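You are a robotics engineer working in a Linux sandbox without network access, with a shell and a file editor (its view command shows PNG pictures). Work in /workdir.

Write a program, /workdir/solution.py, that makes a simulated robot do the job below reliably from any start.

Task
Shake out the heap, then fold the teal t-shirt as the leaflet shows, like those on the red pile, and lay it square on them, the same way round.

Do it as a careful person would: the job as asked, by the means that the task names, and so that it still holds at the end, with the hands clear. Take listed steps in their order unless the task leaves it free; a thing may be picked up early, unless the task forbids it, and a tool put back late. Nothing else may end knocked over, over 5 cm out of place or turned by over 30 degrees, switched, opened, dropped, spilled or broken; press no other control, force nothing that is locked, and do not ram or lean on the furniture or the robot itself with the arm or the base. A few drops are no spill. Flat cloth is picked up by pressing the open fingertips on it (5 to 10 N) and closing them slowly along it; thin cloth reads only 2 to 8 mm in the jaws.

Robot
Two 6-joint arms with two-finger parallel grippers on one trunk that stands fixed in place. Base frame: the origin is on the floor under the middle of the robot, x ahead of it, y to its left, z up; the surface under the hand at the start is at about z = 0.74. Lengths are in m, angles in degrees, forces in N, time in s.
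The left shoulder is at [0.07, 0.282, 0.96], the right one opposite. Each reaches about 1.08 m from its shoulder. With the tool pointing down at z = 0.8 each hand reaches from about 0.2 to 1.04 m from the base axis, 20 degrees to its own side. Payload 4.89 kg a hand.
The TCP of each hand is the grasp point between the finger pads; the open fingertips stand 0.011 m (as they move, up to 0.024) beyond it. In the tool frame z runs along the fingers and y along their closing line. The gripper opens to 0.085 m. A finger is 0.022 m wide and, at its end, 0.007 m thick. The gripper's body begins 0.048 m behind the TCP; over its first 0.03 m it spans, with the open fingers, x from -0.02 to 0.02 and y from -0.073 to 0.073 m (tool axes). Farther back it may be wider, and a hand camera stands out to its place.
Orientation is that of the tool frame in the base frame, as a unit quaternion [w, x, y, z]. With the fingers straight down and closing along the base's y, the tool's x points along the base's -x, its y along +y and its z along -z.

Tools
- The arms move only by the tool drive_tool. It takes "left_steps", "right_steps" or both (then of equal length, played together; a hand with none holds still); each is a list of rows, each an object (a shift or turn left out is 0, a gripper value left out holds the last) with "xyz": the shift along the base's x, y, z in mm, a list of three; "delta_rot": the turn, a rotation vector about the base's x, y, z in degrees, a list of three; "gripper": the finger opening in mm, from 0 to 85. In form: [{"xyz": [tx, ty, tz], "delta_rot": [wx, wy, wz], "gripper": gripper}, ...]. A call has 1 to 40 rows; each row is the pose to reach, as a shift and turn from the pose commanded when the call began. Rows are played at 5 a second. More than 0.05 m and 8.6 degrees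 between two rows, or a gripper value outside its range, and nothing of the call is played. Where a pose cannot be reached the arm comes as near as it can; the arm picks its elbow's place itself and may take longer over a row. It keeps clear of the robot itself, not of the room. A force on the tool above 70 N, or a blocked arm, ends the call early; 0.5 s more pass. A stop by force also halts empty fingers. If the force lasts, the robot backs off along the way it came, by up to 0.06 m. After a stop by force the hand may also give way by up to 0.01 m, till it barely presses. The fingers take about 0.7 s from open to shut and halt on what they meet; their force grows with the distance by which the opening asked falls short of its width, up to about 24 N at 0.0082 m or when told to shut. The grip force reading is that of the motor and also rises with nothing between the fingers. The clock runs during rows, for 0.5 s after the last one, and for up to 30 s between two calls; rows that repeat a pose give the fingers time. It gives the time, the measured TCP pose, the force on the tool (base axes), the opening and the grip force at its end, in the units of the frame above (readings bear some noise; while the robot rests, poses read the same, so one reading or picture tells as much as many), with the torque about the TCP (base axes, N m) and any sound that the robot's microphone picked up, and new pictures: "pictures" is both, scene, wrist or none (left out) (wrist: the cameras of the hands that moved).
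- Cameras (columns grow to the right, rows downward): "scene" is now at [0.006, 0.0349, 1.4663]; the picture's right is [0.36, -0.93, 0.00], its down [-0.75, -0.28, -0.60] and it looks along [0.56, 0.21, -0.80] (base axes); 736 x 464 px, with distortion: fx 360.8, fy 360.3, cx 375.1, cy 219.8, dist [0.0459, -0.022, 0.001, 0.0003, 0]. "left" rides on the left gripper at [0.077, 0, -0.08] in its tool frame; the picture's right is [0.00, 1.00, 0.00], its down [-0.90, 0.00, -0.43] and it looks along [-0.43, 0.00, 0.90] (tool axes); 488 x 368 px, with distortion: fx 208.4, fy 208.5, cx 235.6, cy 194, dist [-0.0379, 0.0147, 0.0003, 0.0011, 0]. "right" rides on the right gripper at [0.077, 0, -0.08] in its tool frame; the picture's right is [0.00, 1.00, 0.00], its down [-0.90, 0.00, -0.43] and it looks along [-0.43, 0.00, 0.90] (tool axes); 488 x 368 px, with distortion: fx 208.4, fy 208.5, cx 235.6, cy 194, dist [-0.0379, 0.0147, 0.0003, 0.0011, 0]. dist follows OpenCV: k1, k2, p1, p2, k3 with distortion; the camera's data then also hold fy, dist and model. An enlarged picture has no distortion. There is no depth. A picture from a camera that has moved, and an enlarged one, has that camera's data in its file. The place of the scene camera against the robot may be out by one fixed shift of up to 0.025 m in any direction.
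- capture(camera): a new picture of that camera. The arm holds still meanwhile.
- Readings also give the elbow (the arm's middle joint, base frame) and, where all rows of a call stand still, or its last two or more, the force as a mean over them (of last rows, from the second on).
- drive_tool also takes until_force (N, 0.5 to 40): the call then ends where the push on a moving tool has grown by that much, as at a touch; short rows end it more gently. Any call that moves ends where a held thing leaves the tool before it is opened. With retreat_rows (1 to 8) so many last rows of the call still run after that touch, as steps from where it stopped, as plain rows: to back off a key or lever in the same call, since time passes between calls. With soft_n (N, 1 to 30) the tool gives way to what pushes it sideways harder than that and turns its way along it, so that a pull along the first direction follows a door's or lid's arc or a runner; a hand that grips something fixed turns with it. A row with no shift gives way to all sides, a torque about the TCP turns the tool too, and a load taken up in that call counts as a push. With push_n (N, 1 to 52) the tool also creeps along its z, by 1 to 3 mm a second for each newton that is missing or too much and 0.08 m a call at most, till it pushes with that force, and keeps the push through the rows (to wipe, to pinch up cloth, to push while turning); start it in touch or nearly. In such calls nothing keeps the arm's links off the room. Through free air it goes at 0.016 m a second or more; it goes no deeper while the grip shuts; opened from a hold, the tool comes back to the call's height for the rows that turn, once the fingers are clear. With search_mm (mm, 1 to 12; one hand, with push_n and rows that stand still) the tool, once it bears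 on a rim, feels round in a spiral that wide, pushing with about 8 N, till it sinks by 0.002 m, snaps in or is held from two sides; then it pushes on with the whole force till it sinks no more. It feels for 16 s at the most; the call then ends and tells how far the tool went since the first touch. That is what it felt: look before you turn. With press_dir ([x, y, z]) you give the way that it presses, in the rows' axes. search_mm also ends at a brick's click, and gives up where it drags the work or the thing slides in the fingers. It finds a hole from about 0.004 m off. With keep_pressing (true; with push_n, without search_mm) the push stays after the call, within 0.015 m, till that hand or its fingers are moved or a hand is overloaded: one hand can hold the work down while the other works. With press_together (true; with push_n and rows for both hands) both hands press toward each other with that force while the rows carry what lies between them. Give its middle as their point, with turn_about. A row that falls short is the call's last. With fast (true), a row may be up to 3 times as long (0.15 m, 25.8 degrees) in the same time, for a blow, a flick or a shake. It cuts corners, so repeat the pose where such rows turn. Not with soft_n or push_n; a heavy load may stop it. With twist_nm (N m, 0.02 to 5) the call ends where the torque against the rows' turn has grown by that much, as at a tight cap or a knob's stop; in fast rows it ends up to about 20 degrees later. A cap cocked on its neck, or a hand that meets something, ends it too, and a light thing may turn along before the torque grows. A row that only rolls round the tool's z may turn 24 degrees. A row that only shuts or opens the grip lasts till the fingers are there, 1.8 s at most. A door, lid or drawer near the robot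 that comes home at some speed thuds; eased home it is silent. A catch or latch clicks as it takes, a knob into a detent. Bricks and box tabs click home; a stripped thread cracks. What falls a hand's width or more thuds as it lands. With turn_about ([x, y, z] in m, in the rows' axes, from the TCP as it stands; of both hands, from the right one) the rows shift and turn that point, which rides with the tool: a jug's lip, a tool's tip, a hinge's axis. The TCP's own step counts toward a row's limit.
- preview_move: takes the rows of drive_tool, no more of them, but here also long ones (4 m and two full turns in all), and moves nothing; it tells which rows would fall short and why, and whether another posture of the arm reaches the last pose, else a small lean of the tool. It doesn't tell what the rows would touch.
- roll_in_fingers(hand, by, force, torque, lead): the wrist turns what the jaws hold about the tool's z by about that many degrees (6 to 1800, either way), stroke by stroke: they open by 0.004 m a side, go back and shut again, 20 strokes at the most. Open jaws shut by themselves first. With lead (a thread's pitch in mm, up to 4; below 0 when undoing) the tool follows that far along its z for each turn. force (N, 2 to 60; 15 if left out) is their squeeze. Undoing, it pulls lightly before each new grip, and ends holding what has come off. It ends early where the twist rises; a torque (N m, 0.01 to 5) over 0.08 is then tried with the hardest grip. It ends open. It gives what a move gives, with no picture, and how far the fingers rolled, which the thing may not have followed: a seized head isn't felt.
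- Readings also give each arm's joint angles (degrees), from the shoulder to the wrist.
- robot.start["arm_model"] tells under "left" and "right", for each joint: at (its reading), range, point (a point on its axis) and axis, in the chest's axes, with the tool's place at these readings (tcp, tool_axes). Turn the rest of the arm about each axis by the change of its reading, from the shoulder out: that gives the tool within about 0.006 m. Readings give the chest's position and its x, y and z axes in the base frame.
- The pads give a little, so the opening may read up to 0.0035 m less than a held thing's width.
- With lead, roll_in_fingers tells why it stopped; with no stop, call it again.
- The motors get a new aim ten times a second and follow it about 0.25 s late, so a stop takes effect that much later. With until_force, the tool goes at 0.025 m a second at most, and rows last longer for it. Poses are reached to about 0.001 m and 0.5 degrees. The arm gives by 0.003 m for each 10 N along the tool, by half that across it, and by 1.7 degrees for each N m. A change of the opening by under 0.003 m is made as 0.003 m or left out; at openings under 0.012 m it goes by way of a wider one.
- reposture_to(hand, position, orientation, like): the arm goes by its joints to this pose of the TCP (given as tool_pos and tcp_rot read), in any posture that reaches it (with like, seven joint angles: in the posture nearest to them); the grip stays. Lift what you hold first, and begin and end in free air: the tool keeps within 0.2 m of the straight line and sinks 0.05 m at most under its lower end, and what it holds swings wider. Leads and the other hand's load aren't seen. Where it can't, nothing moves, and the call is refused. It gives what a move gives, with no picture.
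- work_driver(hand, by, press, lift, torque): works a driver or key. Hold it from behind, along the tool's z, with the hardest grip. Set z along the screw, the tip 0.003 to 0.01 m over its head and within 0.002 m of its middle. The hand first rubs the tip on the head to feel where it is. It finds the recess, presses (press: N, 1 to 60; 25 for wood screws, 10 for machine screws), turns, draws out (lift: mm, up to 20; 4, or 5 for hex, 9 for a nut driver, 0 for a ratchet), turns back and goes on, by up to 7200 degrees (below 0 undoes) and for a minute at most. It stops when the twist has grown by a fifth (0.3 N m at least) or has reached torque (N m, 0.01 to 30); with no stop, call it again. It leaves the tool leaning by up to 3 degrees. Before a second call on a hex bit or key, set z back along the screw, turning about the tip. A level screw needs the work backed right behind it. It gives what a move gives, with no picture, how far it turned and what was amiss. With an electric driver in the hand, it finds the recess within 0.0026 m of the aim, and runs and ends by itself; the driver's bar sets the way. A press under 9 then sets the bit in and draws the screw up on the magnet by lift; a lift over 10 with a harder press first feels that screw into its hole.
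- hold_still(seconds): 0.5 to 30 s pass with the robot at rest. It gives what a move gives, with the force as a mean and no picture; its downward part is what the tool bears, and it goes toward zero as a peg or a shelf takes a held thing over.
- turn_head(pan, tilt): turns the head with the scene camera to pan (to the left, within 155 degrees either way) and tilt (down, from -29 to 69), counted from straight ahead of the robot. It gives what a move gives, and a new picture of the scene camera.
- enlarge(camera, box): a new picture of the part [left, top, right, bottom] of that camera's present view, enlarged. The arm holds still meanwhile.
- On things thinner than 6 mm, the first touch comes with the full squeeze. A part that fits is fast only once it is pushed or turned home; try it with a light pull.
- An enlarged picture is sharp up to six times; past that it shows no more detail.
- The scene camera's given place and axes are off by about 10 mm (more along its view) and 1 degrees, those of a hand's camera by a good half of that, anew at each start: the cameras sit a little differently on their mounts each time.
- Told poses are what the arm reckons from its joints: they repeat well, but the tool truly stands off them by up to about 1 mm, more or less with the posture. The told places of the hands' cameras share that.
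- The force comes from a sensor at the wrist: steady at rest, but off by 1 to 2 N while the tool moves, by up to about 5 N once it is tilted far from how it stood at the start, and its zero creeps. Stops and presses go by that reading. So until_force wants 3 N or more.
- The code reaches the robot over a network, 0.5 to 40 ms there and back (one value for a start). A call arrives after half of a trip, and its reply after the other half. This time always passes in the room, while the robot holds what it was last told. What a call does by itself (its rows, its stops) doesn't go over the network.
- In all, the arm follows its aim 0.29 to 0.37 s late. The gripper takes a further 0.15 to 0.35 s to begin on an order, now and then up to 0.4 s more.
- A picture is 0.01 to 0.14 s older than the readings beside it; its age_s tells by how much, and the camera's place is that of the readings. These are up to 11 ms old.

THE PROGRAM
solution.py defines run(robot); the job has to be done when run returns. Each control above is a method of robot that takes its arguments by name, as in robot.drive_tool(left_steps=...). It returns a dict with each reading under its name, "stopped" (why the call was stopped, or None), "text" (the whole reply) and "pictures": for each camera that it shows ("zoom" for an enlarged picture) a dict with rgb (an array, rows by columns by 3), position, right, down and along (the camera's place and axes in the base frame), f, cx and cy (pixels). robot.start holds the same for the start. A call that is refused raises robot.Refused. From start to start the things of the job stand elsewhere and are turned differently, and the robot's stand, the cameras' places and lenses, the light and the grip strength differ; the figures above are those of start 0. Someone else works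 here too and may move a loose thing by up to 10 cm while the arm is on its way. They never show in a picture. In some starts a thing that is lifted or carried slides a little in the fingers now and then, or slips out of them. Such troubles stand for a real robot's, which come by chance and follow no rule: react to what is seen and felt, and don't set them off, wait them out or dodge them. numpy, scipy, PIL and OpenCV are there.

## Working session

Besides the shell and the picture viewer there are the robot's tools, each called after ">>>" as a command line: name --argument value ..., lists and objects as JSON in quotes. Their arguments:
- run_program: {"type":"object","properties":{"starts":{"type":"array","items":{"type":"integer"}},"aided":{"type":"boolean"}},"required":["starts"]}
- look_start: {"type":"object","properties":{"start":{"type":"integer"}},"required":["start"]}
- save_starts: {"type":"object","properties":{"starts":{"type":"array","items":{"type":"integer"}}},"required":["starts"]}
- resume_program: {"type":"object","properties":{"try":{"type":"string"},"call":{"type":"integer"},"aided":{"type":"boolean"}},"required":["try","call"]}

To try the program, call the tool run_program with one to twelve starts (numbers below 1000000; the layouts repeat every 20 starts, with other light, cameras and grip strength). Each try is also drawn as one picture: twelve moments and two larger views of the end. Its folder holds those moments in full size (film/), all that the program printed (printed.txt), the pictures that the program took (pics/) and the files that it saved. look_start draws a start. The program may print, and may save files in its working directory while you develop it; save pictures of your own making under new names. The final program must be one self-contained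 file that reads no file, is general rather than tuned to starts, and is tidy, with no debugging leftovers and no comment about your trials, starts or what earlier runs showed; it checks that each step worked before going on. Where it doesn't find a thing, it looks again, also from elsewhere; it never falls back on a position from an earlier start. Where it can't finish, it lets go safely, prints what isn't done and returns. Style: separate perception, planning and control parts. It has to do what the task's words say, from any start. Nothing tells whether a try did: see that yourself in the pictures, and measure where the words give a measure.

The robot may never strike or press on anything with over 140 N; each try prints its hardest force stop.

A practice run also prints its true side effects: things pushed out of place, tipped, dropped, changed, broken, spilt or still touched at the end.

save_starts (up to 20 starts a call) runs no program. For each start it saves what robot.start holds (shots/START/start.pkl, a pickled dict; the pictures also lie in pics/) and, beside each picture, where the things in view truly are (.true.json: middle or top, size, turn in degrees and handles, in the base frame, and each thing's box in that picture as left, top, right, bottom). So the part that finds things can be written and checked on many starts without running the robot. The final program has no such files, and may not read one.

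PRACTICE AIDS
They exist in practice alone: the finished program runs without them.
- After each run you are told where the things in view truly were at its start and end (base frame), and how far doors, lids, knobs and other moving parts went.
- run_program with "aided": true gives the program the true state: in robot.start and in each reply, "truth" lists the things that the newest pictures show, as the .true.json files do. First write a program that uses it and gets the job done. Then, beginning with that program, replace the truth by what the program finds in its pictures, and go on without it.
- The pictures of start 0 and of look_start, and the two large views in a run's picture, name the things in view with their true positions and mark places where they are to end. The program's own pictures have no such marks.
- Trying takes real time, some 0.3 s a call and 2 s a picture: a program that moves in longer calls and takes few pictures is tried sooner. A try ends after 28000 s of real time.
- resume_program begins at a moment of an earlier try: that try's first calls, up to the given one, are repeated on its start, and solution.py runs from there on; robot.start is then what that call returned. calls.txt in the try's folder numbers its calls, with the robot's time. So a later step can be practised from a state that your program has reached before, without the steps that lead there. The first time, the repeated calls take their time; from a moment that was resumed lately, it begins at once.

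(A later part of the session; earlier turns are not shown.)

```bash
cd /workdir && cat src/f_job.py; cat dev/hook.py dev/wrap.py dev/var.py dev/build.sh
```

```text
# ---------------------------------------------------------------- control: the job

ATTEMPTS = 4
SHAKING_ROUNDS = 12
HEAD_PANS = (3, 28, -22)
FLAT_MISFIT = 0.014
HEM_DRAG = 0.04
PACKET_SLACK = 0.003


class Job:
    def __init__(self, robot):
        self.arms, self.eyes = Arms(robot), Eyes(robot)
        self.scene = None
        self.view = None
        self.missed = []  # spots where a pinch came up empty since the shirt was last lifted
        self.undone = "the shirt is not shaken out, folded or on the pile"

    def do(self):
        self.survey()
        for attempts_left in reversed(range(ATTEMPTS)):
            try:
                self.undone = "the shirt is not shaken out, folded or on the pile"
                shirt = self.shake_out()
                self.undone = "the shirt is not folded or on the pile"
                packet = self.fold_hem(self.fold_sides(shirt))
                self.undone = "the shirt does not lie neatly on the pile"
                self.turn_onto_pile(packet)
                return
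            except Spoiled:
                if not attempts_left:
                    raise
                self.let_go()

    # ---- looking

    def survey(self):
        """Finds the table, the leaflet, the pile and the shirt, from other head poses if need be."""
        for pan in HEAD_PANS:
            self.eyes.aim(pan)
            self.eyes.calibrate(self.arms)
            for poses in (REST, ASIDE):
                self.arms.rest(poses=poses)
                view = self.eyes.whole()
                table = find_table(view)
                scene = Scene(table, find_leaflet(view, table), find_pile(view, table))
                if scene.pile is not None and find_shirt(view, scene, TABLE_Z) is not None:
                    self.scene = scene
                    return
        raise Trouble("the teal shirt or the red pile is nowhere in sight")

    def look(self, height=0.003, hands=HANDS):
        """The shirt's outline as it lies now, seen with the given hands out of the way."""
        self.arms.rest(hands)
        view = self.eyes.whole()
        if len(hands) == 2:
            pile = find_pile(view, self.scene.table)
            self.scene = Scene(self.scene.table, find_leaflet(view, self.scene.table),
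                               pile if pile is not None and area_of(pile) > 0.03 else self.scene.pile)
        rough = find_shirt(view, self.scene, TABLE_Z + height)
        if rough is not None:
            self.view = self.eyes.around([over(xy + margin, 0) for xy in rough[::5] for margin in (-0.04, 0.04)])
            outline = find_shirt(self.view, self.scene, TABLE_Z + height)
            return rough if outline is None else outline
        self.let_go()
        self.survey()
        raise Spoiled("the shirt was out of sight")

    def measure(self, spot, mask, height):
        """Outlines of a colour's patch near a spot, from the right hand's camera turned both ways."""
        outlines = []
        for yaw in (-80, 100):
            pose = viewing_pose(spot, yaw)
            self.arms.move({"right": [replace(pose, rot=attitude(10)), pose] if yaw > 0 else pose}, 0.6)
            self.view = self.eyes.from_hand("right")
            found = [o for o in blobs(self.view, mask(self.view), TABLE_Z + height, 0.015)
                     if np.linalg.norm(o.mean(0) - spot) < 0.16]
            if not found:
                raise Spoiled("the hand camera did not see the top of the pile")
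            outlines.append(found[0])
        return outlines

    # ---- taking and leaving

    def take(self, grasps, clearance=0.005):
        self.arms.move({hand: grasp.pose(HOVER) for hand, grasp in grasps.items()}, 0.5)
        self.arms.move({hand: grasp.pose(clearance) for hand, grasp in grasps.items()}, 0.15)
        self.arms.pinch({hand: grasp.width * 1000 for hand, grasp in grasps.items()})
        self.missed += [grasp.spot for hand, grasp in grasps.items() if not self.arms.holds(hand)]
        self.arms.check_hold(grasps, "after a pinch")

    def take_by_top(self, hand, spot):
        """Comes down on a heap until it bears, and grips what is under the fingers."""
        self.arms.move({hand: Pose(over(spot, 0.16), attitude(), 50)}, 0.5)
        self.arms.move({hand: Pose(over(spot, 0.07), attitude(), 50)}, 0.2)
        self.arms.play({hand: [Pose(over(spot, height), attitude()) for height in (0.035, 0.0)]}, until_force=3)
        self.arms.set_grip([hand], 0)
        self.arms.check_hold([hand], "after a grip on the heap")

    def leave(self, hands):
        self.arms.set_grip(hands, 45)
        self.arms.rise(hands, 0.1)

    def let_go(self):
        """Sets down whatever the hands hold on the free part of the table, and clears away."""
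        holding = [hand for hand in HANDS if self.arms.holds(hand)]
        tips = np.array([self.arms.pose(hand).tip for hand in holding])
        if holding and self.scene and tips[:, 2].max() > TABLE_Z + 0.05:
            self.arms.rest([hand for hand in HANDS if hand not in holding])
            shift = at_height([self.scene.table.near + 0.25, spread_line(self.scene)] - tips.mean(0)[:2], 0)
            self.arms.attempt({hand: [self.arms.pose(hand).moved(shift + max(0, 0.98 - tip[2]) * UP),
                                      self.arms.pose(hand).moved(shift + (TABLE_Z + 0.06 - tip[2]) * UP)]
                               for hand, tip in zip(holding, tips)}, 0.2)
        low = [hand for hand in HANDS if self.arms.pose(hand).tip[2] < 0.95]
        self.arms.set_grip(HANDS, 45)
        if low:
            self.arms.rise(low, 0.1, 0.2)
        self.arms.rest()

    # ---- shaking out

    def shake_out(self):
        """Shakes and lays the shirt until it lies flat and face down, along the robot's line of sight."""
        for _ in range(SHAKING_ROUNDS):
            try:
                outline = self.look()
                shirt = fit_pattern(outline, pattern(), (0, 180))
                if self.is_ready(shirt):
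                    return shirt
                hem = find_hem(outline)
                by_hem = hem and hem_grasps(hem, HEM_HOLD)
                if hem and abs(wrap(hem.angle, 0, 180)) < 50 and self.are_free(by_hem):
                    self.lay_by_hem(by_hem)
                elif area_of(outline) > 0.075 and (corners := two_corners(outline, self.scene, self.missed)):
                    self.take(corners)
                    self.lay_by_corners()
                else:
                    self.find_two_ends(outline)
                    self.lay_by_corners()
                self.missed = []
            except Spoiled:
                self.let_go()
        raise Trouble("the shirt did not come to lie flat")

    def are_free(self, grasps):
        return all(grasp.is_free(hand, self.scene) for hand, grasp in grasps.items())

    def is_ready(self, shirt):
        return (shirt.misfit < FLAT_MISFIT and shirt.cover > 0.93 and abs(wrap(shirt.frame.angle, 0, 180)) < 20
                and print_share(self.view) < 0.005)

    def trail(self, hand):
        """Lifts what the hand holds, shakes it, and lays it down drawn out."""
        top, *down = trail_way(self.scene)
        start = self.arms.pose(hand).tip
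        self.arms.move({hand: [Pose(over(0.7 * start + 0.3 * top.tip, 0.33), attitude()), top]}, 0.35)
        self.arms.shake([hand], (0, 0, -0.055))
        self.arms.move({hand: down}, 0.3)
        self.arms.check_hold([hand], "at the end of a trail")
        self.missed = []

    def take_far_end(self, hand, outline, point):
        grasp = far_end(hand, outline, point, self.scene, self.missed)
        if not grasp:
            raise Spoiled("no end of the shirt was in reach")
        self.take({hand: grasp}, 0.01)

    def find_two_ends(self, outline):
        """What trails farthest behind a held point is a corner: gets one such into each hand."""
        centre = outline.mean(0)
        hand = "left" if centre[1] > -0.1 else "right"
        self.take_by_top(hand, centre)
        self.trail(hand)
        held = self.arms.pose(hand).tip
        self.leave([hand])
        self.take_far_end("left", self.look(), held)
        self.trail("left")
        self.take_far_end("right", self.look(hands=["right"]), self.arms.pose("left").tip)

    def hang(self, x, depth, widest, yaw):
        """Raises the shirt between both hands, draws it taut and shakes it; gives the hands' distance."""
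        span = np.linalg.norm(self.arms.pose("left").tip - self.arms.pose("right").tip) - 0.02
        self.arms.rise(HANDS, 0.08, 0.22)
        self.arms.move(curtain(x, spread_line(self.scene), depth + 0.07, min(span, widest - 0.05), yaw), 0.3)
        span = self.arms.tauten(widest, 0.005, 0.008)
        self.arms.shake(HANDS, (0.04, 0, 0.04))
        return span

    def lay_by_corners(self):
        depth, end = 0.34, max(self.scene.table.near + 0.09, 0.36)
        span = self.hang(end + 0.6 * depth, depth, SHIRT_DIAGONAL, 0)
        self.arms.move(lay_ways(end + depth + 0.02, end, spread_line(self.scene), depth, span, 0), 0.3)
        self.leave(HANDS)

    def lay_by_hem(self, grasps):
        """Hangs the shirt by its hem, sees which way it faces, and lays it on its front."""
        x, y, depth = near_end(self.scene) + 0.22, spread_line(self.scene), SHIRT_LENGTH - 0.02
        self.take(grasps)
        span = self.hang(x, depth, 2 * HEM_HOLD + 0.02, 90)
        self.view = self.eyes.around([over((x, y + aside), height) for aside in (-0.27, 0.27) for height in (0.04, 0.52)])
        onward = -1 if print_share(self.view) > 0.008 else 1
        end = hem_line(self.scene, onward)
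        self.arms.move(lay_ways(end - onward * (depth + HEM_DRAG), end, y, depth, span, 90), 0.3)
        self.arms.check_hold(HANDS, "when it was laid down")
        self.arms.set_grip(HANDS, 22)
        self.arms.move({hand: release_way(self.arms.pose(hand), np.array([onward, 0])) for hand in HANDS}, 0.15)

    # ---- folding

    def fold(self, flaps, clearance):
        self.take({hand: flap.grasp for hand, flap in flaps.items()}, clearance)
        self.arms.move({hand: flap.way() for hand, flap in flaps.items()}, 0.17)
        self.arms.check_hold(flaps, "at the end of a fold")
        self.arms.set_grip(flaps, 22)
        self.arms.move({hand: release_way(self.arms.pose(hand), heading(flap.line.angle))
                        for hand, flap in flaps.items()}, 0.12)

    def refit(self, shirt, folded):
        shirt = fit_pattern(self.look(), pattern(folded), [shirt.frame.angle])
        if shirt.misfit > FLAT_MISFIT + 0.008:
            raise Spoiled("a side did not fold in straight")
        return shirt

    def fold_side(self, shirt, side):
        flaps = side_flaps(shirt, side)
        self.fold(flaps, 0.005)
        hand, sleeve = next(iter(flaps.items()))
        if CUFF_STROKE:
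            self.arms.move({hand: sleeve.stroke(CUFF_STROKE)}, 0.12)

    def draw_right(self, shirt, side, shift):
        """Presses on the folded right side with both hands and draws the shirt toward it."""
        spots = sorted((shirt.frame.world([u, 0.055 * side]) for u in (0.07, 0.36)), key=lambda xy: xy[0])
        poses = {hand: Pose(over(spot, 0.006), attitude(), 25) for hand, spot in zip(HANDS, spots)}
        self.arms.move({hand: pose.moved(HOVER * UP, 25) for hand, pose in poses.items()}, 0.5)
        self.arms.move(poses, 0.15)
        self.arms.play({hand: [pose.moved(at_height(share * shift, 0)) for share in np.linspace(0, 1, 10)]
                        for hand, pose in poses.items()}, push_n=4)
        self.arms.rise(HANDS, HOVER)

    def fold_sides(self, shirt):
        right = -1 if abs(wrap(shirt.frame.angle)) < 90 else 1
        self.fold_side(shirt, right)
        shirt = self.refit(shirt, [right])
        shift = folding_shift(shirt, self.scene)
        if shift is not None:
            self.draw_right(shirt, right, shift)
            shirt = self.refit(shirt, [right])
        self.fold_side(shirt, -right)
        return self.refit(shirt, [1, -1])

    def find_packet(self, angle):
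        outline = self.look(0.01)
        packet = fit_box(outline, angle)
        if np.abs(np.subtract((packet.length, packet.width), PACKET_SIZE)).max() > 0.022 or packet.beyond(outline) > 0.018:
            raise Spoiled("the folded shirt is not square or not of the pile's size")
        return packet

    def fold_hem(self, strip):
        flaps = hem_flaps(strip)
        self.fold(flaps, 0.007)
        onward = strip.frame.turn([1, 0])
        edges = {hand: flap.mirrored(flap.grasp.edge) for hand, flap in flaps.items()}
        self.arms.move({hand: stroke_way(edge - 0.085 * onward, edge + 0.005 * onward, flaps[hand].grasp.yaw, HEM_STROKE)
                        for hand, edge in edges.items()}, 0.1)
        return self.find_packet(strip.frame.angle)

    # ---- turning over

    def swing_round(self, packet):
        """Presses the open fingers on the packet and turns it on the table till both hands can scoop it."""
        for _ in range(3):
            goal, start = turning_place(self.scene), packet.frame
            turn, shift = wrap(goal.angle - start.angle, 90), goal.origin - start.origin
            if abs(turn) < 8 and np.linalg.norm(shift) < 0.025:
                break
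            turn += np.clip(0.3 * turn, -10, 10)
            pose = Pose(over(start.origin, 0.002), attitude(45 - turn / 2), 85)
            self.arms.move({"right": pose.moved(HOVER * UP, 85)}, 0.5)
            self.arms.move({"right": pose}, 0.15)
            shares = np.linspace(0, 1, 2 + int(max(abs(turn) / 8, np.linalg.norm(shift) / 0.015)))
            self.arms.play({"right": [Pose(pose.tip + at_height(share * shift, 0), attitude(45 + (share - 0.5) * turn))
                                      for share in shares]}, push_n=4)
            self.arms.rise(["right"], HOVER)
            packet = self.find_packet(goal.angle)
        return packet

    def scoop_up(self, packet):
        scoops = {hand: Scoop(packet, hand) for hand in HANDS}
        self.arms.move({hand: scoop.approach() for hand, scoop in scoops.items()}, 0.5)
        self.arms.move({hand: scoop.pose(-0.015, 0.006) for hand, scoop in scoops.items()}, 0.15)
        self.arms.play({hand: [scoop.pose(-0.015, -0.006)] for hand, scoop in scoops.items()}, until_force=3)
        touch = np.mean([self.arms.pose(hand).tip[2] - scoop.pose(0, 0).tip[2] for hand, scoop in scoops.items()])
        height = np.clip(touch + 0.0007, -0.001, 0.002)
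        self.arms.play({hand: [scoop.pose(inside, height) for inside in np.linspace(-0.005, SCOOP_DEPTH, 4)]
                        for hand, scoop in scoops.items()})
        self.arms.set_grip(HANDS, 0)
        self.arms.check_hold(HANDS, "after scooping")
        half = self.arms.tauten(packet.width - 0.02, 0.0015, PACKET_SLACK) / 2
        frame = scoops["left"].frame
        return frame, Hold(half, -np.mean([frame.local(self.arms.pose(hand).tip)[0] for hand in HANDS]))

    def turn_onto_pile(self, packet):
        packet = self.swing_round(packet)
        outlines = self.measure(middle_of(self.scene.pile), red_mask, PILE_HEIGHT - 0.01)
        pile = Box(mean_frame([fit_box(o, collar_heading(o)).frame for o in outlines]), *PACKET_SIZE)
        packet = self.find_packet(packet.frame.angle)
        frame, hold = self.scoop_up(packet)
        self.arms.move(hold.lift(frame), 0.2)
        self.arms.move(hold.carry(pile), 0.22)
        self.arms.check_hold(HANDS, "over the pile")
        self.arms.move(hold.lay(pile, packet.length), 0.13)
        self.arms.set_grip(HANDS, 25)
        outward = {hand: heading(pile.frame.angle + side * (90 - LAY_SKEW)) for hand, side in SIDE.items()}
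        self.arms.move({hand: [self.arms.pose(hand).moved(at_height(reach * way, rise))
                               for reach, rise in ((0.045, 0.008), (0.06, 0.1))] for hand, way in outward.items()}, 0.1)
        self.arms.rest()
        self.inspect(pile)

    def inspect(self, pile):
        """Checks that the shirt lies square on the pile with its print on top."""
        outlines = self.measure(pile.frame.origin, teal_mask, PILE_HEIGHT + 0.008)
        boxes = [fit_box(o, pile.frame.angle) for o in outlines]
        off = np.abs(pile.frame.local(np.mean([box.corners() for box in boxes], 0)) - pile.frame.local(pile.corners())).max()
        face_up = print_share(self.view) > 0.04
        self.arms.rest()
        if off > 0.022 or not face_up:
            raise Spoiled(f"the shirt lies {off * 1000:.0f} mm off the pile's edges" if face_up else "the print does not show")


def run(robot):
    job = Job(robot)
    try:
        job.do()
    except Trouble as trouble:
        job.let_go()
        print(f"Not done: {job.undone} ({trouble}).")

# ---- development only: logging
import time as _time, builtins as _b
_LOG=open('log.txt','w'); _T0=_time.time()
def log(*a):
    np.set_printoptions(precision=3,suppress=True,linewidth=200)
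    _b.print(*a,file=_LOG,flush=True)
class Spy:
    def __init__(s,r): s._r=r; s.start=r.start; s.Refused=r.Refused; s.truth=r.start.get('truth'); s.n=0; s.t=0; s.cap=1e9
    def __getattr__(s,name):
        f=getattr(s._r,name)
        def call(**kw):
            if s.t>s.cap: raise TimeUp()
            r=f(**kw); s.n+=1; s.t=r.get('time_s',s.t)
            if r.get('truth'): s.truth=r['truth']
            if 'left_tool_pos' in r:
                extra=[x[:230] for x in r['text'].split('\n') if not x.startswith(('left_','right_','chest','head','time_s','left joints','right joints'))]
                log(f"  #{s.n} {name[:5]} t={r['time_s']} r={_time.time()-_T0:.0f}",*[f"{h[0]}{np.round(r[h+'_tool_pos'],3).tolist()} F{r[h+'_ft_force']} o{r[h+'_opening']*1000:.1f} g{r[h+'_grip_force']}" for h in HANDS if h+'_steps' in kw],*(['>>']+extra if extra else []))
            elif name=='preview_move': log(f'  #{s.n} preview',r['text'][:400].replace('\n',' | '))
            else:
                t=s.teal() if r.get('truth') else None
                log(f'  #{s.n} {name}',*([ 'TRUE',t['own_corners'],t['neck'],'top',t['top_z'],'open',t['lies_open'],'box',t['corners']] if t else []))
            return r
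        return call
    def teal(s):
        for t in s.truth or []:
            if t['name'].startswith('teal'): return t
def layout(robot):
    L={(598,325):0,(552,99):1,(652,221):2,(608,203):3,(617,401):4,(693,371):5,(608,176):6,(550,109):7,(667,254):8,(650,169):9,(560,287):10,(610,412):11,(647,336):12,(642,334):13,(590,388):14,(520,313):15,(541,282):16,(655,368):17,(517,215):18,(592,251):19}
    p=np.array(robot.start['left_tool_pos'][:2])*1000
    return L[min(L,key=lambda k:np.linalg.norm(p-k))]
_NS=[0]
def snap(tag,view,centre=None,half=0.3,z=0.745,marks=(),lines=()):
    _NS[0]+=1
    if centre is None: im=view.rgb[...,::-1].copy()
    else:
        res=2*half/480; X,Y=np.meshgrid(centre[0]+half-np.arange(480)*res,centre[1]+half-np.arange(480)*res,indexing='ij')
        uv=view.project(np.stack([X,Y,np.full_like(X,z)],-1)).astype(np.float32)
        im=cv2.remap(view.rgb,uv[...,0],uv[...,1],cv2.INTER_CUBIC)[...,::-1].copy()
        px=lambda p:np.round((np.array(centre[:2])+half-np.asarray(p)[...,:2])[...,::-1]/res).astype(np.int32)
        for m in marks: cv2.circle(im,tuple(int(v) for v in px(m)),3,(0,0,255),1)
        for l in lines: cv2.polylines(im,[px(l)],True,(255,0,255),1)
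    cv2.imwrite(f's{_NS[0]:02d}_{tag}.jpg',im,[cv2.IMWRITE_JPEG_QUALITY,93])

# ---- development only: tracing
class TimeUp(BaseException): pass
def _trace(cls,name,before=None,after=None):
    f=getattr(cls,name)
    def g(self,*a,**k):
        log('>',name,*[x for x in a if isinstance(x,(int,float,str))])
        if before: before(self,*a,**k)
        try: r=f(self,*a,**k)
        except Trouble as e: log('!!',name,e); raise
        if after: after(self,r,*a,**k)
        return r
    setattr(cls,name,g)
_STAGE=['heap']
def _stage(n): return lambda *a,**k:_STAGE.__setitem__(0,n)
def _looked(s,o,*a,**k):
    small=_STAGE[0] in('packet','twist'); snap(_STAGE[0],s.view,middle_of(o),0.16 if small else 0.33,0.75 if small else 0.743); log('  area %.3f'%area_of(o),middle_of(o),'print %.3f'%print_share(s.view))
_trace(Job,'look',after=_looked)
_trace(Job,'survey',after=lambda s,r:log('  cal',s.eyes.error*1000,s.scene.table,'pile left',s.scene.pile[:,1].max(),'leaflet left',s.scene.leaflet[:,1].max(initial=-1)))
for n,t in(('find_two_ends','trail'),('lay_by_corners','spread'),('lay_by_hem','flat'),('fold_side','side'),('draw_right','slid'),('fold_hem','packet'),('swing_round','twist'),('let_go','heap')): _trace(Job,n,before=_stage(t))
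_trace(Job,'is_ready',after=lambda s,r,f:log('  ready',r,'misfit %.4f cover %.3f'%(f.misfit,f.cover),f.frame))
_trace(Job,'refit',after=lambda s,f,*a:log('  misfit %.4f cover %.3f'%(f.misfit,f.cover),f.frame))
_trace(Job,'find_packet',after=lambda s,b,*a:log('  ',b))
_trace(Job,'hang',after=lambda s,r,x,depth,*a:(log('  span',r),snap('curtain',s.eyes.around([over((x,spread_line(s.scene)+d),h) for d in(-.3,.3) for h in(0,depth+.12)]))))
_trace(Job,'scoop_up',after=lambda s,r,b:(log('  ',r),snap('held',s.eyes.around([over(c,0.02) for c in replace(b,length=.3,width=.34).corners()]))))
_trace(Job,'measure',after=lambda s,r,spot,mask,h:(snap('end' if mask is teal_mask else 'pile',s.view,spot,0.16,TABLE_Z+h),log('  ',[fit_box(o,collar_heading(o)) for o in r],print_share(s.view))))
def _side_view(s,pile):
    snap('endhead',s.eyes.around([over(c,0.04) for c in replace(pile,length=.3,width=.3).corners()]))
    log('  PILE',pile)
_trace(Job,'inspect',before=_side_view)
_run=run
def run(robot):
    robot=Spy(robot); k=layout(robot); V=dict(COMMON,**VAR.get(k,{})); log(k,V); robot.cap=V.pop('cap',1e9); globals().update(V)
    try: _run(robot)
    except TimeUp: log('TIME UP')
    except Exception:
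        import traceback; log(traceback.format_exc())
    log('END')
COMMON=dict(ATTEMPTS=1,cap=230)
VAR={3:dict(),
 5:dict(SCOOP_OPENING=0.04,SCOOP_DEPTH=0.025,CUFF_STROKE=(0.014,0.011)),
 10:dict(SCOOP_LEAN=55.0,SCOOP_OPENING=0.045,CUFF_STROKE=None,SCOOP_U=0.18),
 12:dict(SCOOP_OPENING=0.06,SCOOP_DEPTH=0.015,PACKET_SLACK=0.006,LAY_HEIGHT=0.012),
 13:dict(SCOOP_LEAN=55.0,SCOOP_OPENING=0.04,SCOOP_DEPTH=0.018,SCOOP_SKEW=8.0,LAY_SKEW=8.0,LAY_ROLL=100.0,LAY_TOWARD=80.0),
 16:dict(SCOOP_U=0.185,SCOOP_DEPTH=0.03,TOUCH_DOWN=0.0),
 0:dict(cap=150),2:dict(cap=150),4:dict(cap=150),7:dict(cap=150),9:dict(cap=150),11:dict(cap=150)}
cd /workdir; cat src/[a-z]_*.py dev/hook.py dev/wrap.py dev/var.py > solution.py; python -m py_compile solution.py
```

```bash
cd /workdir && cat dev/dry.py dev/sheet.py dev/all.py dev/rep.py dev/t4.py dev/lib.py; ls runs | tail -30; ls runs/009_start5
```

```text
# kinematic dry run of the planning and control code with made-up outlines
import sys,glob,pickle; sys.path.insert(0,'dev')
exec(''.join(open(f).read() for f in sorted(glob.glob('src/[a-z]_*.py'))))
from vis import load
class Fake:
    class Refused(Exception): pass
    def __init__(s):
        s.start={}; s.t=0
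        for h in HANDS: s.start.update({h+'_tool_pos':REST[h].tcp,h+'_tcp_rot':[0,0,1,0],h+'_opening':0.085})
        s.start['stopped']=None; s.r=dict(s.start); s.pic=load(sorted(glob.glob('runs/008_start3/pics/*scene*.png'))[-1])
    def drive_tool(s,fast=False,**k):
        r=dict(s.r)
        for h in HANDS:
            rows=k.get(h+'_steps')
            if not rows: continue
            assert 1<=len(rows)<=40
            w,x,y,z=r[h+'_tcp_rot']; R=Rotation.from_quat([x,y,z,w]); P=np.array(r[h+'_tool_pos']); lp,lr=np.zeros(3),Rotation.identity(); st=[]
            for row in rows:
                p,q=np.array(row['xyz'])/1000,Rotation.from_rotvec(row['delta_rot'],degrees=True); m=3 if fast else 1
                assert np.linalg.norm(p-lp)<0.05*m and np.degrees((q*lr.inv()).magnitude())<8.6*m,(p-lp,fast)
                lp,lr=p,q; st.append(stretch(h,Pose(P+p+(q*R).apply([0,0,TIP]),q*R)))
                if 'gripper' in row: r[h+'_opening']=max(0.003,row['gripper']/1000)
            if max(st)>0.815 or min(st)<0.14: print('  reach',h,round(min(st),3),round(max(st),3),(P+p).round(2),[f.name for f in __import__('traceback').extract_stack()][-6:-2])
            x,y,z,w=(q*R).as_quat(); r[h+'_tcp_rot']=[w,x,y,z]; r[h+'_tool_pos']=P+p; n=len(rows)
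        s.t+=n*0.2+0.5; s.r=r; return r
    def capture(s,camera): return {'pictures':{camera:s.pic}}
    def enlarge(s,**k): return {'pictures':{'zoom':s.pic}}
def poly(F,folded=()): return resample(F.world(np.array(list(pattern(folded).values()))))
for near,left,pc,pa,lf,flip in((0.18,0.62,(0.41,-0.24),-18,-0.08,0),(0.28,0.62,(0.48,-0.23),30,-0.14,1),(0.2,0.42,(0.4,-0.54),6,-0.21,0),(0.3,0.45,(0.56,-0.37),30,-0.14,1)):
    r=Fake(); j=Job(r); j.eyes.wide=r.pic; j.view=View(r.pic); P=Box(Frame(np.array(pc),pa),.229,.189)
    j.scene=Scene(Table(near,near+.7,left),resample(np.array([[near+.46,lf],[near+.46,lf-.4],[near+.7,lf-.4],[near+.7,lf]])),resample(P.corners()))
    y=spread_line(j.scene); x0=max(near+.04,.27); F=Frame(np.array([x0+0.448*flip,y]),180*flip); print('case',near,y,F)
    heap=resample(np.array([[near+.12,.2],[near+.12,.38],[near+.33,.38],[near+.33,.2]])); tr=resample(np.array([[near+.24,.35],[near+.14,0.1],[near+.24,-.06],[near+.34,0.1]]))
    F2=Frame(F.origin-[0,max(0,y-0.06) if y>0.1 else 0],F.angle); rt=1 if flip else -1
    B=Box(Frame(F2.world([.33,0]),F.angle),.225,.188); T=Box(turning_place(j.scene),.225,.188)
    diag=resample(np.array([[.36,y+.24],[.36,y-.24],[.68,y-.12],[.62,y+.12]]))
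    seq=[heap,tr,tr,diag,resample(np.array([[.7,y+.166],[.7,y-.166],[.45,y-.166],[.36,y-.25],[.36,y+.25],[.45,y+.166]])),poly(F),poly(F,[rt])]+([poly(F2,[rt])] if y>0.1 else [])+[poly(F2,[1,-1]),resample(B.corners()),resample(T.corners()),resample(T.corners())]
    def look(height=0,hands=HANDS): j.arms.rest(hands); print('  look',len(seq),round(r.t)); return seq.pop(0)
    def measure(spot,mask,h):
        for yaw in(-80,100): pose=viewing_pose(spot,yaw); j.arms.move({"right": [replace(pose, rot=attitude(10)), pose] if yaw > 0 else pose}, 0.6)
        return [resample(P.corners())]*2
    j.look=look; j.measure=measure; j.survey=lambda:None; collar_heading=lambda o:pa
    shares=[0.0 if flip else 0.02,0,0.1]; print_share=lambda v:shares.pop(0); ATTEMPTS=1
    j.do(); print('done',r.t)
import sys,glob,cv2,numpy as np,os
sys.path.insert(0,'dev'); from montage import montage
# usage: sheet.py run width starts tags   (tag or tag:k for the k-th of that tag, -1 last)
run,w,starts,tags=sys.argv[1],int(sys.argv[2]),sys.argv[3].split(','),sys.argv[4].split(',')
ims=[];lab=[]
for s in starts:
    for t in tags:
        name,_,k=t.partition(':'); fs=sorted(glob.glob(f'runs/{run}_start{s}/s*_{name}.jpg'))
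        try: im=cv2.imread(fs[int(k or -1)])
        except IndexError: im=np.zeros((10,10,3),np.uint8)
        h=max(im.shape[:2]); sq=np.zeros((h,h,3),np.uint8); sq[:im.shape[0],:im.shape[1]]=im
        ims.append(sq); lab.append(f'{s} {t}')
cols=int(sys.argv[5]) if len(sys.argv)>5 else len(tags)
if os.path.exists('v/a.png'): os.remove('v/a.png')
cv2.imwrite('v/a.png',montage(ims,cols,w,lab))
import sys,glob,cv2,numpy as np,os
sys.path.insert(0,'dev'); from montage import montage
# usage: all.py run width starts cols [skip tags]
run,w,starts,cols=sys.argv[1],int(sys.argv[2]),sys.argv[3].split(','),int(sys.argv[4]); skip=sys.argv[5].split(',') if len(sys.argv)>5 else []
ims=[];lab=[]
for s in starts:
    for f in sorted(glob.glob(f'runs/{run}_start{s}/s[0-9]*_*.jpg')):
        t=os.path.basename(f)[1:-4]
        if t.split('_')[1] in skip: continue
        im=cv2.imread(f); h=max(im.shape[:2]); sq=np.zeros((h,h,3),np.uint8); sq[:im.shape[0],:im.shape[1]]=im
        ims.append(sq); lab.append(f'{s} {t}')
    while len(ims)%cols: ims.append(np.zeros((10,10,3),np.uint8)); lab.append('')
cv2.imwrite('v/a.png',montage(ims,cols,w,lab))
import sys,re,ast,glob,numpy as np
run=sys.argv[1]
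for s in sys.argv[2].split(','):
    L=open(f'runs/{run}_start{s}/log.txt').read().split('\n'); out=[]; last=None; stage=''
    for l in L:
        m=re.search(r'TRUE (\[\[.*?\]\]) (\[.*?\]) top (\S+) open (\S+) box (.*)',l)
        if m: last=(np.array(ast.literal_eval(m[1])),np.array(ast.literal_eval(m[2])),float(m[3]),float(m[4]),np.array(ast.literal_eval(m[5])))
        if l.startswith('> '): stage=l[2:]
        def T():
            b=last[4][:,:2]; d=np.linalg.norm(b-np.roll(b,1,0),axis=1); d=sorted([(d[0]+d[2])/2,(d[1]+d[3])/2])
            return 'true %.3fx%.3f top %.3f'%(d[1],d[0],last[2])
        f=[float(x) for x in re.findall(r'(?:length|width)=np.float64\(([^)]*)\)',l)]
        if l.strip().startswith('Box('): out.append('pk %.3fx%.3f'%tuple(f)+(' '+T() if last else ''))
        if l.strip().startswith('[Box(') and len(f)==4: out.append('wr %.3fx%.3f'%((f[0]+f[2])/2,(f[1]+f[3])/2)+(' '+T() if last and last[2]>0.79 else ''))
        if l.startswith('!!'): out.append(l[:90])
    print(s,L[0][:150]); print('   ',' | '.join(out))
import sys,glob,time; sys.path.insert(0,'dev')
exec(''.join(open(f).read() for f in sorted(glob.glob('src/[abc]_*.py'))))
from vis import load
np.set_printoptions(precision=3,suppress=True)
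for d in sorted(glob.glob('runs/008_*')):
    v=View(load(sorted(glob.glob(d+'/pics/*scene*.png'))[-1])); t0=time.time(); T=find_table(v); L=find_leaflet(v,T); P=find_pile(v,T); S=Scene(T,L,P); o=find_shirt(v,S,0.743)
    zs=sorted(glob.glob(d+'/pics/*zoom*.png'))[6:]
    print(d[-7:],'%.2f %.2f %.2f'%(T.near,T.far,T.left),'leaf %.2f'%L[:,1].max(),'pile %.2f %.3f'%(P[:,1].max(),area_of(P)),'%.3f'%area_of(o),'%.1fs'%(time.time()-t0),np.array([print_share(View(load(f))) for f in zs+sorted(glob.glob(d+'/pics/*right*.png'))[-1:]]))
import time, math
import numpy as np, cv2
from scipy.spatial.transform import Rotation as Rot, Slerp
DOWN = Rot.from_quat([0,1,0,0])
def ori(yaw=0., tilt=0., toward=0.):
    """fingers down, turned by yaw about z; then fingertips swung by tilt toward the azimuth `toward`"""
    a=math.radians(toward)
    return Rot.from_rotvec(math.radians(tilt)*np.array([math.sin(a),-math.cos(a),0]))*Rot.from_euler('z',yaw,degrees=True)*DOWN
import builtins
_LOG=open('log.txt','w')
def print(*a): builtins.print(*a,file=_LOG,flush=True)
class B:
    def __init__(s,robot):
        s.r=robot; s.last=robot.start; s.t0=time.time()
    def pos(s,h): return np.array(s.last[h+'_tool_pos'],float)
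    def rot(s,h):
        w,x,y,z=s.last[h+'_tcp_rot']; return Rot.from_quat([x,y,z,w])
    def log(s,tag):
        l=s.last
        print(f"{tag} t={l['time_s']} real={time.time()-s.t0:.0f} stop={l['stopped']}",*[f"{h[0]}:{np.round(l[h+'_tool_pos'],3).tolist()} F{l[h+'_ft_force']} o={l[h+'_opening']*1000:.1f} g={l[h+'_grip_force']}" for h in('left','right')])
        extra=[x for x in l['text'].split('\n') if not x.startswith(('left_','right_','chest','head','time_s','left joints','right joints'))]
        if extra: print('    >>',extra)
    def rows(s,h,poses):
        p0,R0=s.pos(h),s.rot(h); out=[]
        for p,R,g in poses:
            row={'xyz':((np.array(p)-p0)*1000).tolist(),'delta_rot':(R*R0.inv()).as_rotvec(degrees=True).tolist()}
            if g is not None: row['gripper']=float(g)
            out.append(row)
        return out
    def play(s,tracks,tag='',**kw):
        n=len(next(iter(tracks.values())))
        for i in range(0,n,40):
            s.last=s.r.drive_tool(**{h+'_steps':s.rows(h,t[i:i+40]) for h,t in tracks.items()},**kw)
            if s.last['stopped']: break
        s.log(tag); return s.last
    def tracks(s,ways,step=0.04,dstep=8.0,minrows=1):
        """ways: hand -> list of (p,R,g) waypoints, same length"""
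        cur={h:(s.pos(h),s.rot(h)) for h in ways}; out={h:[] for h in ways}
        for k in range(len(next(iter(ways.values())))):
            n=minrows; tg={}
            for h in ways:
                p,R,g=ways[h][k]
                p=cur[h][0] if p is None else np.array(p,float); R=cur[h][1] if R is None else R
                tg[h]=(p,R,g)
                n=max(n,math.ceil(np.linalg.norm(p-cur[h][0])/step-1e-6),math.ceil(np.degrees((R*cur[h][1].inv()).magnitude())/dstep-1e-6))
            for h in ways:
                p,R,g=tg[h]; rv=(R*cur[h][1].inv()).as_rotvec()
                for i in range(1,n+1):
                    out[h].append((cur[h][0]+(p-cur[h][0])*i/n,Rot.from_rotvec(rv*i/n)*cur[h][1],g))
                cur[h]=(p,R)
        return out
    def go(s,tag='go',step=0.045,dstep=8.0,minrows=1,kw={},**ways):
        ways={h:(w if isinstance(w,list) else [w]) for h,w in ways.items()}
        return s.play(s.tracks(ways,step,dstep,minrows),tag,**kw)
    def grip(s,tag,seq,kw={},hands=('left','right')):
        return s.play({h:[(s.pos(h),s.rot(h),g) for g in seq] for h in hands},tag,**kw)
    def zoom(s,pt,half=0.15,cam=None):
        pic=cam or s.scene
        d=np.array(pt)-pic['position']; z=d@pic['along']
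        u=pic['cx']+pic['f']*(d@pic['right'])/z; v=pic['cy']+pic['f']*(d@pic['down'])/z; w=pic['f']*half/z
        r=s.r.enlarge(camera='scene',box=[int(max(0,u-w)),int(max(0,v-w*.63)),int(min(735,u+w)),int(min(463,v+w*.63))])
        return r
    def head(s,pan,tilt):
        s.last=s.r.turn_head(pan=pan,tilt=tilt); s.scene=s.last['pictures']['scene']; return s.last
    def truth(s,r,name='teal'):
        for t in r.get('truth',[]):
            if t['name'].startswith(name): return t
TABLE=0.74; TIP=0.024
def unit(v): v=np.array(v,float); return v/np.linalg.norm(v)
def az(v): return math.degrees(math.atan2(v[1],v[0]))
def wrap(a,c=0,p=360): return (a-c+p/2)%p-p/2+c
def v3(p,z): return np.array([p[0],p[1],z],float)
def tcp(tip,R): return np.array(tip,float)-R.apply([0,0,TIP])
def tipof(b,h): return b.pos(h)+b.rot(h).apply([0,0,TIP])
def yaw_for(n,near):
    return wrap(az(n)-90,near,180)
def pinch(b,g,w=30,force=7,pics='wrist',h0=0.012,seq=None):
    """g: hand -> (tip xy, R)"""
    b.go('over',**{h:(tcp(v3(p,0.80),R),R,w) for h,(p,R) in g.items()})
    b.go('near',**{h:(tcp(v3(p,TABLE+h0),R),R,w) for h,(p,R) in g.items()})
    b.grip('pinch',seq or [w,w,w,w*.7,w*.4,0,0],kw=dict(push_n=force,press_dir=[0,0,-1],pictures=pics),hands=list(g))
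def park(b):
    b.go('park',left=([0.45,0.42,1.0],ori(0),None),right=([0.45,-0.42,1.0],ori(0),None),step=0.1,dstep=20,kw=dict(fast=True))
def look(b,c,half=0.42):
    t=b.truth(b.zoom(c,half)); print(t); return t
006_start19
006_start2
006_start3
006_start5
006_start7
007_start3
008_start0
008_start10
008_start11
008_start12
008_start13
008_start16
008_start17
008_start2
008_start3
008_start5
008_start6
008_start7
009_start0
009_start10
009_start11
009_start12
009_start13
009_start16
009_start2
009_start3
009_start4
009_start5
009_start7
009_start9
calls.txt
film
film.png
log.txt
pics
printed.txt
s01_heap.jpg
s02_side.jpg
s03_side.jpg
s04_packet.jpg
s05_twist.jpg
s06_pile.jpg
s07_twist.jpg
s08_held.jpg
s09_endhead.jpg
s10_end.jpg
solution.py
```

View /workdir/start0/pics/000_scene.png

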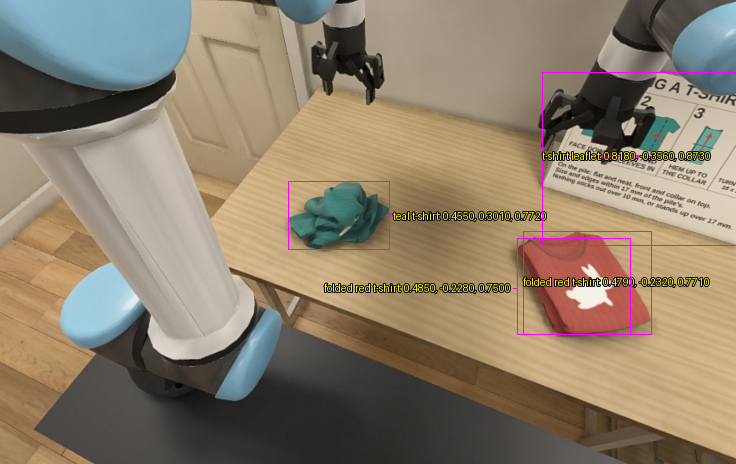

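```bash
cd /workdir && sed -n 1,200p runs/009_start10/log.txt | cut -c1-330 | tail -50
```

```text
  #47 drive t=75.9 r=875 r[0.566, 0.044, 0.767] F[0.0, 0.1, -0.5] o85.1 g0.2
  #48 drive t=81.8 r=1014 r[0.56, 0.03, 0.759] F[-0.2, 0.8, 4.2] o85.5 g0.0
  #49 drive t=83.0 r=1034 r[0.56, 0.03, 0.837] F[-0.2, 0.3, -1.0] o85.1 g0.0
> find_packet 184.0
> look 0.01
  #50 drive t=85.3 r=1037 r[0.55, -0.29, 1.224] F[-0.3, 0.2, -1.1] o85.1 g0.0
  #51 capture TRUE [[0.465, 0.063, 0.745], [0.471, -0.017, 0.747], [0.541, 0.064, 0.756], [0.55, -0.006, 0.748]] [0.463, 0.028, 0.742] top 0.775 open 0.27 box [[0.459, 0.113, 0.751], [0.474, -0.066, 0.759], [0.669, -0.053, 0.747], [0.662, 0.134, 0.755]]
  #52 enlarge TRUE [[0.465, 0.063, 0.745], [0.471, -0.017, 0.747], [0.541, 0.064, 0.756], [0.55, -0.006, 0.748]] [0.463, 0.028, 0.742] top 0.775 open 0.27 box [[0.459, 0.113, 0.751], [0.474, -0.066, 0.759], [0.669, -0.053, 0.747], [0.662, 0.134, 0.755]]
  area 0.042 [0.563 0.033] print 0.000
   Box(frame=Frame(origin=array([0.56 , 0.031]), angle=np.float64(185.5)), length=np.float64(0.22816936080540381), width=np.float64(0.191522524238128))
> measure 0.032
  #53 drive t=87.3 r=1042 r[0.376, -0.393, 1.034] F[0.0, 0.5, -1.4] o85.1 g0.1
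  #54 capture TRUE [[0.465, 0.063, 0.745], [0.471, -0.017, 0.747], [0.541, 0.064, 0.756], [0.55, -0.006, 0.748]] [0.463, 0.028, 0.742] top 0.775 open 0.27 box [[0.459, 0.113, 0.751], [0.474, -0.066, 0.759], [0.669, -0.053, 0.747], [0.662, 0.134, 0.755]]
  #55 drive t=90.1 r=1047 r[0.356, -0.284, 1.034] F[0.4, 0.3, 0.5] o85.1 g0.0
  #56 capture TRUE [[0.465, 0.063, 0.745], [0.471, -0.017, 0.747], [0.541, 0.064, 0.756], [0.55, -0.006, 0.748]] [0.463, 0.028, 0.742] top 0.775 open 0.27 box [[0.459, 0.113, 0.751], [0.474, -0.066, 0.759], [0.669, -0.053, 0.747], [0.662, 0.134, 0.755]]
   [Box(frame=Frame(origin=array([ 0.358, -0.337]), angle=np.float64(-4.843070983886719)), length=np.float64(0.2166662596712105), width=np.float64(0.17798878900101223)), Box(frame=Frame(origin=array([ 0.366, -0.343]), angle=np.float64(-4.9237213134765625)), length=np.float64(0.21690102525583557), width=np.float64(0.1784789615315
> find_packet 185.5
> look 0.01
  #57 drive t=92.3 r=1051 r[0.55, -0.29, 1.224] F[-0.2, -0.2, -0.8] o85.1 g0.1
  #58 capture TRUE [[0.465, 0.063, 0.745], [0.471, -0.017, 0.747], [0.541, 0.064, 0.756], [0.55, -0.006, 0.748]] [0.463, 0.028, 0.742] top 0.775 open 0.27 box [[0.459, 0.113, 0.751], [0.474, -0.066, 0.759], [0.669, -0.053, 0.747], [0.662, 0.134, 0.755]]
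  #59 enlarge TRUE [[0.465, 0.063, 0.745], [0.471, -0.017, 0.747], [0.541, 0.064, 0.756], [0.55, -0.006, 0.748]] [0.463, 0.028, 0.742] top 0.775 open 0.27 box [[0.459, 0.113, 0.751], [0.474, -0.066, 0.759], [0.669, -0.053, 0.747], [0.662, 0.134, 0.755]]
  area 0.042 [0.563 0.034] print 0.000
   Box(frame=Frame(origin=array([0.56 , 0.032]), angle=np.float64(185.0)), length=np.float64(0.22858351144126315), width=np.float64(0.19169138144954218))
> scoop_up
  #60 drive t=95.5 r=1057 l[0.481, 0.135, 0.836] F[-1.6, -0.6, 2.3] o45.2 g0.0 r[0.501, -0.085, 0.836] F[-0.6, 1.3, -2.3] o45.2 g0.1
  #61 drive t=96.6 r=1059 l[0.482, 0.135, 0.782] F[-1.2, -1.7, 1.8] o45.2 g0.0 r[0.5, -0.084, 0.782] F[-1.1, 1.8, -2.2] o45.2 g0.0
  #62 drive t=97.8 r=1060 l[0.481, 0.136, 0.777] F[-0.7, -1.6, 1.8] o45.2 g0.0 r[0.5, -0.084, 0.776] F[-0.7, 2.1, -0.3] o44.8 g0.0 >> stopped in row 1 (left hand): the force on the tool changed by as much as was asked; the commanded pose now lies on the row's line, as far along as the tool got
  #63 drive t=99.4 r=1077 l[0.494, 0.101, 0.777] F[-1.5, -0.4, 1.6] o45.2 g0.0 r[0.507, -0.048, 0.778] F[-1.9, 1.6, -2.5] o45.2 g0.1
  #64 drive t=101.6 r=1113 l[0.494, 0.101, 0.777] F[-1.4, 0.0, 1.2] o6.8 g21.0 r[0.507, -0.048, 0.778] F[-2.2, 1.4, -2.3] o6.8 g20.7
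  #65 drive t=104.4 r=1172 l[0.493, 0.114, 0.777] F[-1.4, -2.6, 1.8] o6.8 g21.2 r[0.509, -0.06, 0.777] F[-0.9, 3.6, -2.2] o6.8 g20.7 >> stopped in row 11 (left hand): the force on the tool changed by as much as was asked; the commanded pose now lies on the row's line, as far along as the tool got
  #66 drive t=105.4 r=1194 l[0.493, 0.11, 0.777] F[-0.9, -1.2, 1.8] o6.8 g21.3 r[0.508, -0.058, 0.778] F[-0.5, 2.3, -3.0] o6.8 g20.9
   (Frame(origin=array([0.674, 0.042]), angle=np.float64(5.0)), Hold(half=np.float64(0.0652183098753161), depth=np.float64(0.16921977151951834)))
  #67 enlarge TRUE [[0.468, 0.063, 0.751], [0.475, -0.022, 0.753], [0.537, 0.06, 0.757], [0.547, -0.006, 0.75]] [0.467, 0.029, 0.742] top 0.789 open 0.27 box [[0.462, 0.106, 0.778], [0.476, -0.065, 0.78], [0.669, -0.054, 0.746], [0.661, 0.134, 0.756]]
  #68 drive t=108.6 r=1273 l[0.582, 0.119, 1.015] F[-1.5, -1.9, 1.7] o6.8 g20.9 r[0.597, -0.05, 1.015] F[-1.3, 3.2, -1.9] o6.5 g20.3
  #69 drive t=111.7 r=1335 l[0.276, -0.25, 1.001] F[-1.4, -0.8, 2.0] o6.5 g20.8 r[0.263, -0.414, 1.0] F[-0.2, 4.7, -1.7] o6.5 g20.8
  #70 drive t=114.9 r=1398 l[0.428, -0.261, 0.816] F[-2.1, -2.2, 2.0] o6.5 g20.6 r[0.412, -0.429, 0.816] F[-1.3, 4.3, -1.3] o6.5 g21.4
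  #71 drive t=116.2 r=1418 l[0.428, -0.26, 0.816] F[-1.2, 0.8, 2.3] o24.3 g0.1 r[0.413, -0.43, 0.816] F[-1.3, 2.1, -1.9] o25.5 g0.1
  #72 drive t=118.5 r=1439 l[0.443, -0.202, 0.915] F[-1.8, 0.8, 2.1] o24.3 g0.0 r[0.419, -0.49, 0.916] F[-1.3, 1.3, -1.7] o25.5 g0.1
  #73 drive t=121.6 r=1444 l[0.55, 0.289, 1.225] F[-1.3, 1.0, 0.2] o24.3 g0.1 r[0.55, -0.29, 1.224] F[-0.7, 0.4, -0.8] o25.5 g0.1
> inspect
  #74 enlarge TRUE [[0.455, -0.315, 0.791], [0.451, -0.39, 0.792], [0.369, -0.326, 0.79], [0.348, -0.369, 0.799]] [0.448, -0.343, 0.796] top 0.831 open 0.24 box [[0.267, -0.429, 0.788], [0.448, -0.442, 0.792], [0.459, -0.261, 0.783], [0.286, -0.239, 0.789]]
  PILE Box(frame=Frame(origin=array([ 0.362, -0.34 ]), angle=-4.8833961486816415), length=0.225, width=0.188)
> measure 0.05
  #75 drive t=123.4 r=1447 r[0.372, -0.395, 1.032] F[0.0, 0.5, -1.1] o85.1 g0.0
  #76 capture TRUE [[0.455, -0.315, 0.791], [0.451, -0.39, 0.792], [0.369, -0.326, 0.79], [0.348, -0.369, 0.799]] [0.448, -0.343, 0.796] top 0.831 open 0.24 box [[0.267, -0.429, 0.788], [0.448, -0.442, 0.792], [0.459, -0.261, 0.783], [0.286, -0.239, 0.789]]
  #77 drive t=126.3 r=1451 r[0.353, -0.286, 1.034] F[1.0, -0.5, -0.3] o85.1 g0.0
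  #78 capture TRUE [[0.455, -0.315, 0.791], [0.451, -0.39, 0.792], [0.369, -0.326, 0.79], [0.348, -0.369, 0.799]] [0.448, -0.343, 0.796] top 0.831 open 0.24 box [[0.267, -0.429, 0.788], [0.448, -0.442, 0.792], [0.459, -0.261, 0.783], [0.286, -0.239, 0.789]]
   [Box(frame=Frame(origin=array([ 0.363, -0.34 ]), angle=np.float64(-4.4647979736328125)), length=np.float64(0.19711425963963364), width=np.float64(0.20307107905232016)), Box(frame=Frame(origin=array([ 0.371, -0.345]), angle=np.float64(-5.0783843994140625)), length=np.float64(0.1972653813720045), width=np.float64(0.203711076450
  #79 drive t=128.5 r=1455 r[0.55, -0.29, 1.224] F[-0.2, 0.4, -0.8] o85.1 g0.1
END
```

```bash
cd /workdir && python dev/sheet.py 009 330 5,10,12,16 twist,held,endhead,end,pile && cat runs/009_start10/printed.txt | head; cat shots/0/pics/*scene*.true.json | head -c 3000
```

```text
{"time_s": 0.0, "things": [{"name": "teal t-shirt", "centre": [0.455, 0.301, 0.772], "corners": [[0.357, 0.345, 0.742], [0.526, 0.201, 0.744], [0.556, 0.25, 0.744], [0.407, 0.418, 0.748]], "top_z": 0.851, "own_corners": [[0.534, 0.305, 0.741], [0.462, 0.296, 0.741], [0.406, 0.399, 0.741], [0.51, 0.224, 0.741]], "lies_open": 0.2, "neck": [0.371, 0.323, 0.745], "box": [288, 181, 389, 249]}, {"name": "folded red t-shirt", "centre": [0.479, -0.232, 0.771], "size": [0.189, 0.229, 0.021], "yaw": -60.0, "tilt": 0, "foot_top_z": [0.761, 0.782], "box": [523, 231, 651, 334]}, {"name": "folded red t-shirt", "centre": [0.485, -0.228, 0.75], "size": [0.189, 0.229, 0.021], "yaw": -63.0, "tilt": 0, "foot_top_z": [0.738, 0.762], "box": [517, 238, 630, 334]}, {"name": "t-shirt leaflet", "centre": [0.818, -0.356, 0.873], "size": [0.42, 0.193, 0.265], "yaw": -94.0, "tilt": 0, "foot_top_z": [0.74, 1.005], "box": [542, 72, 772, 245]}]}
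```

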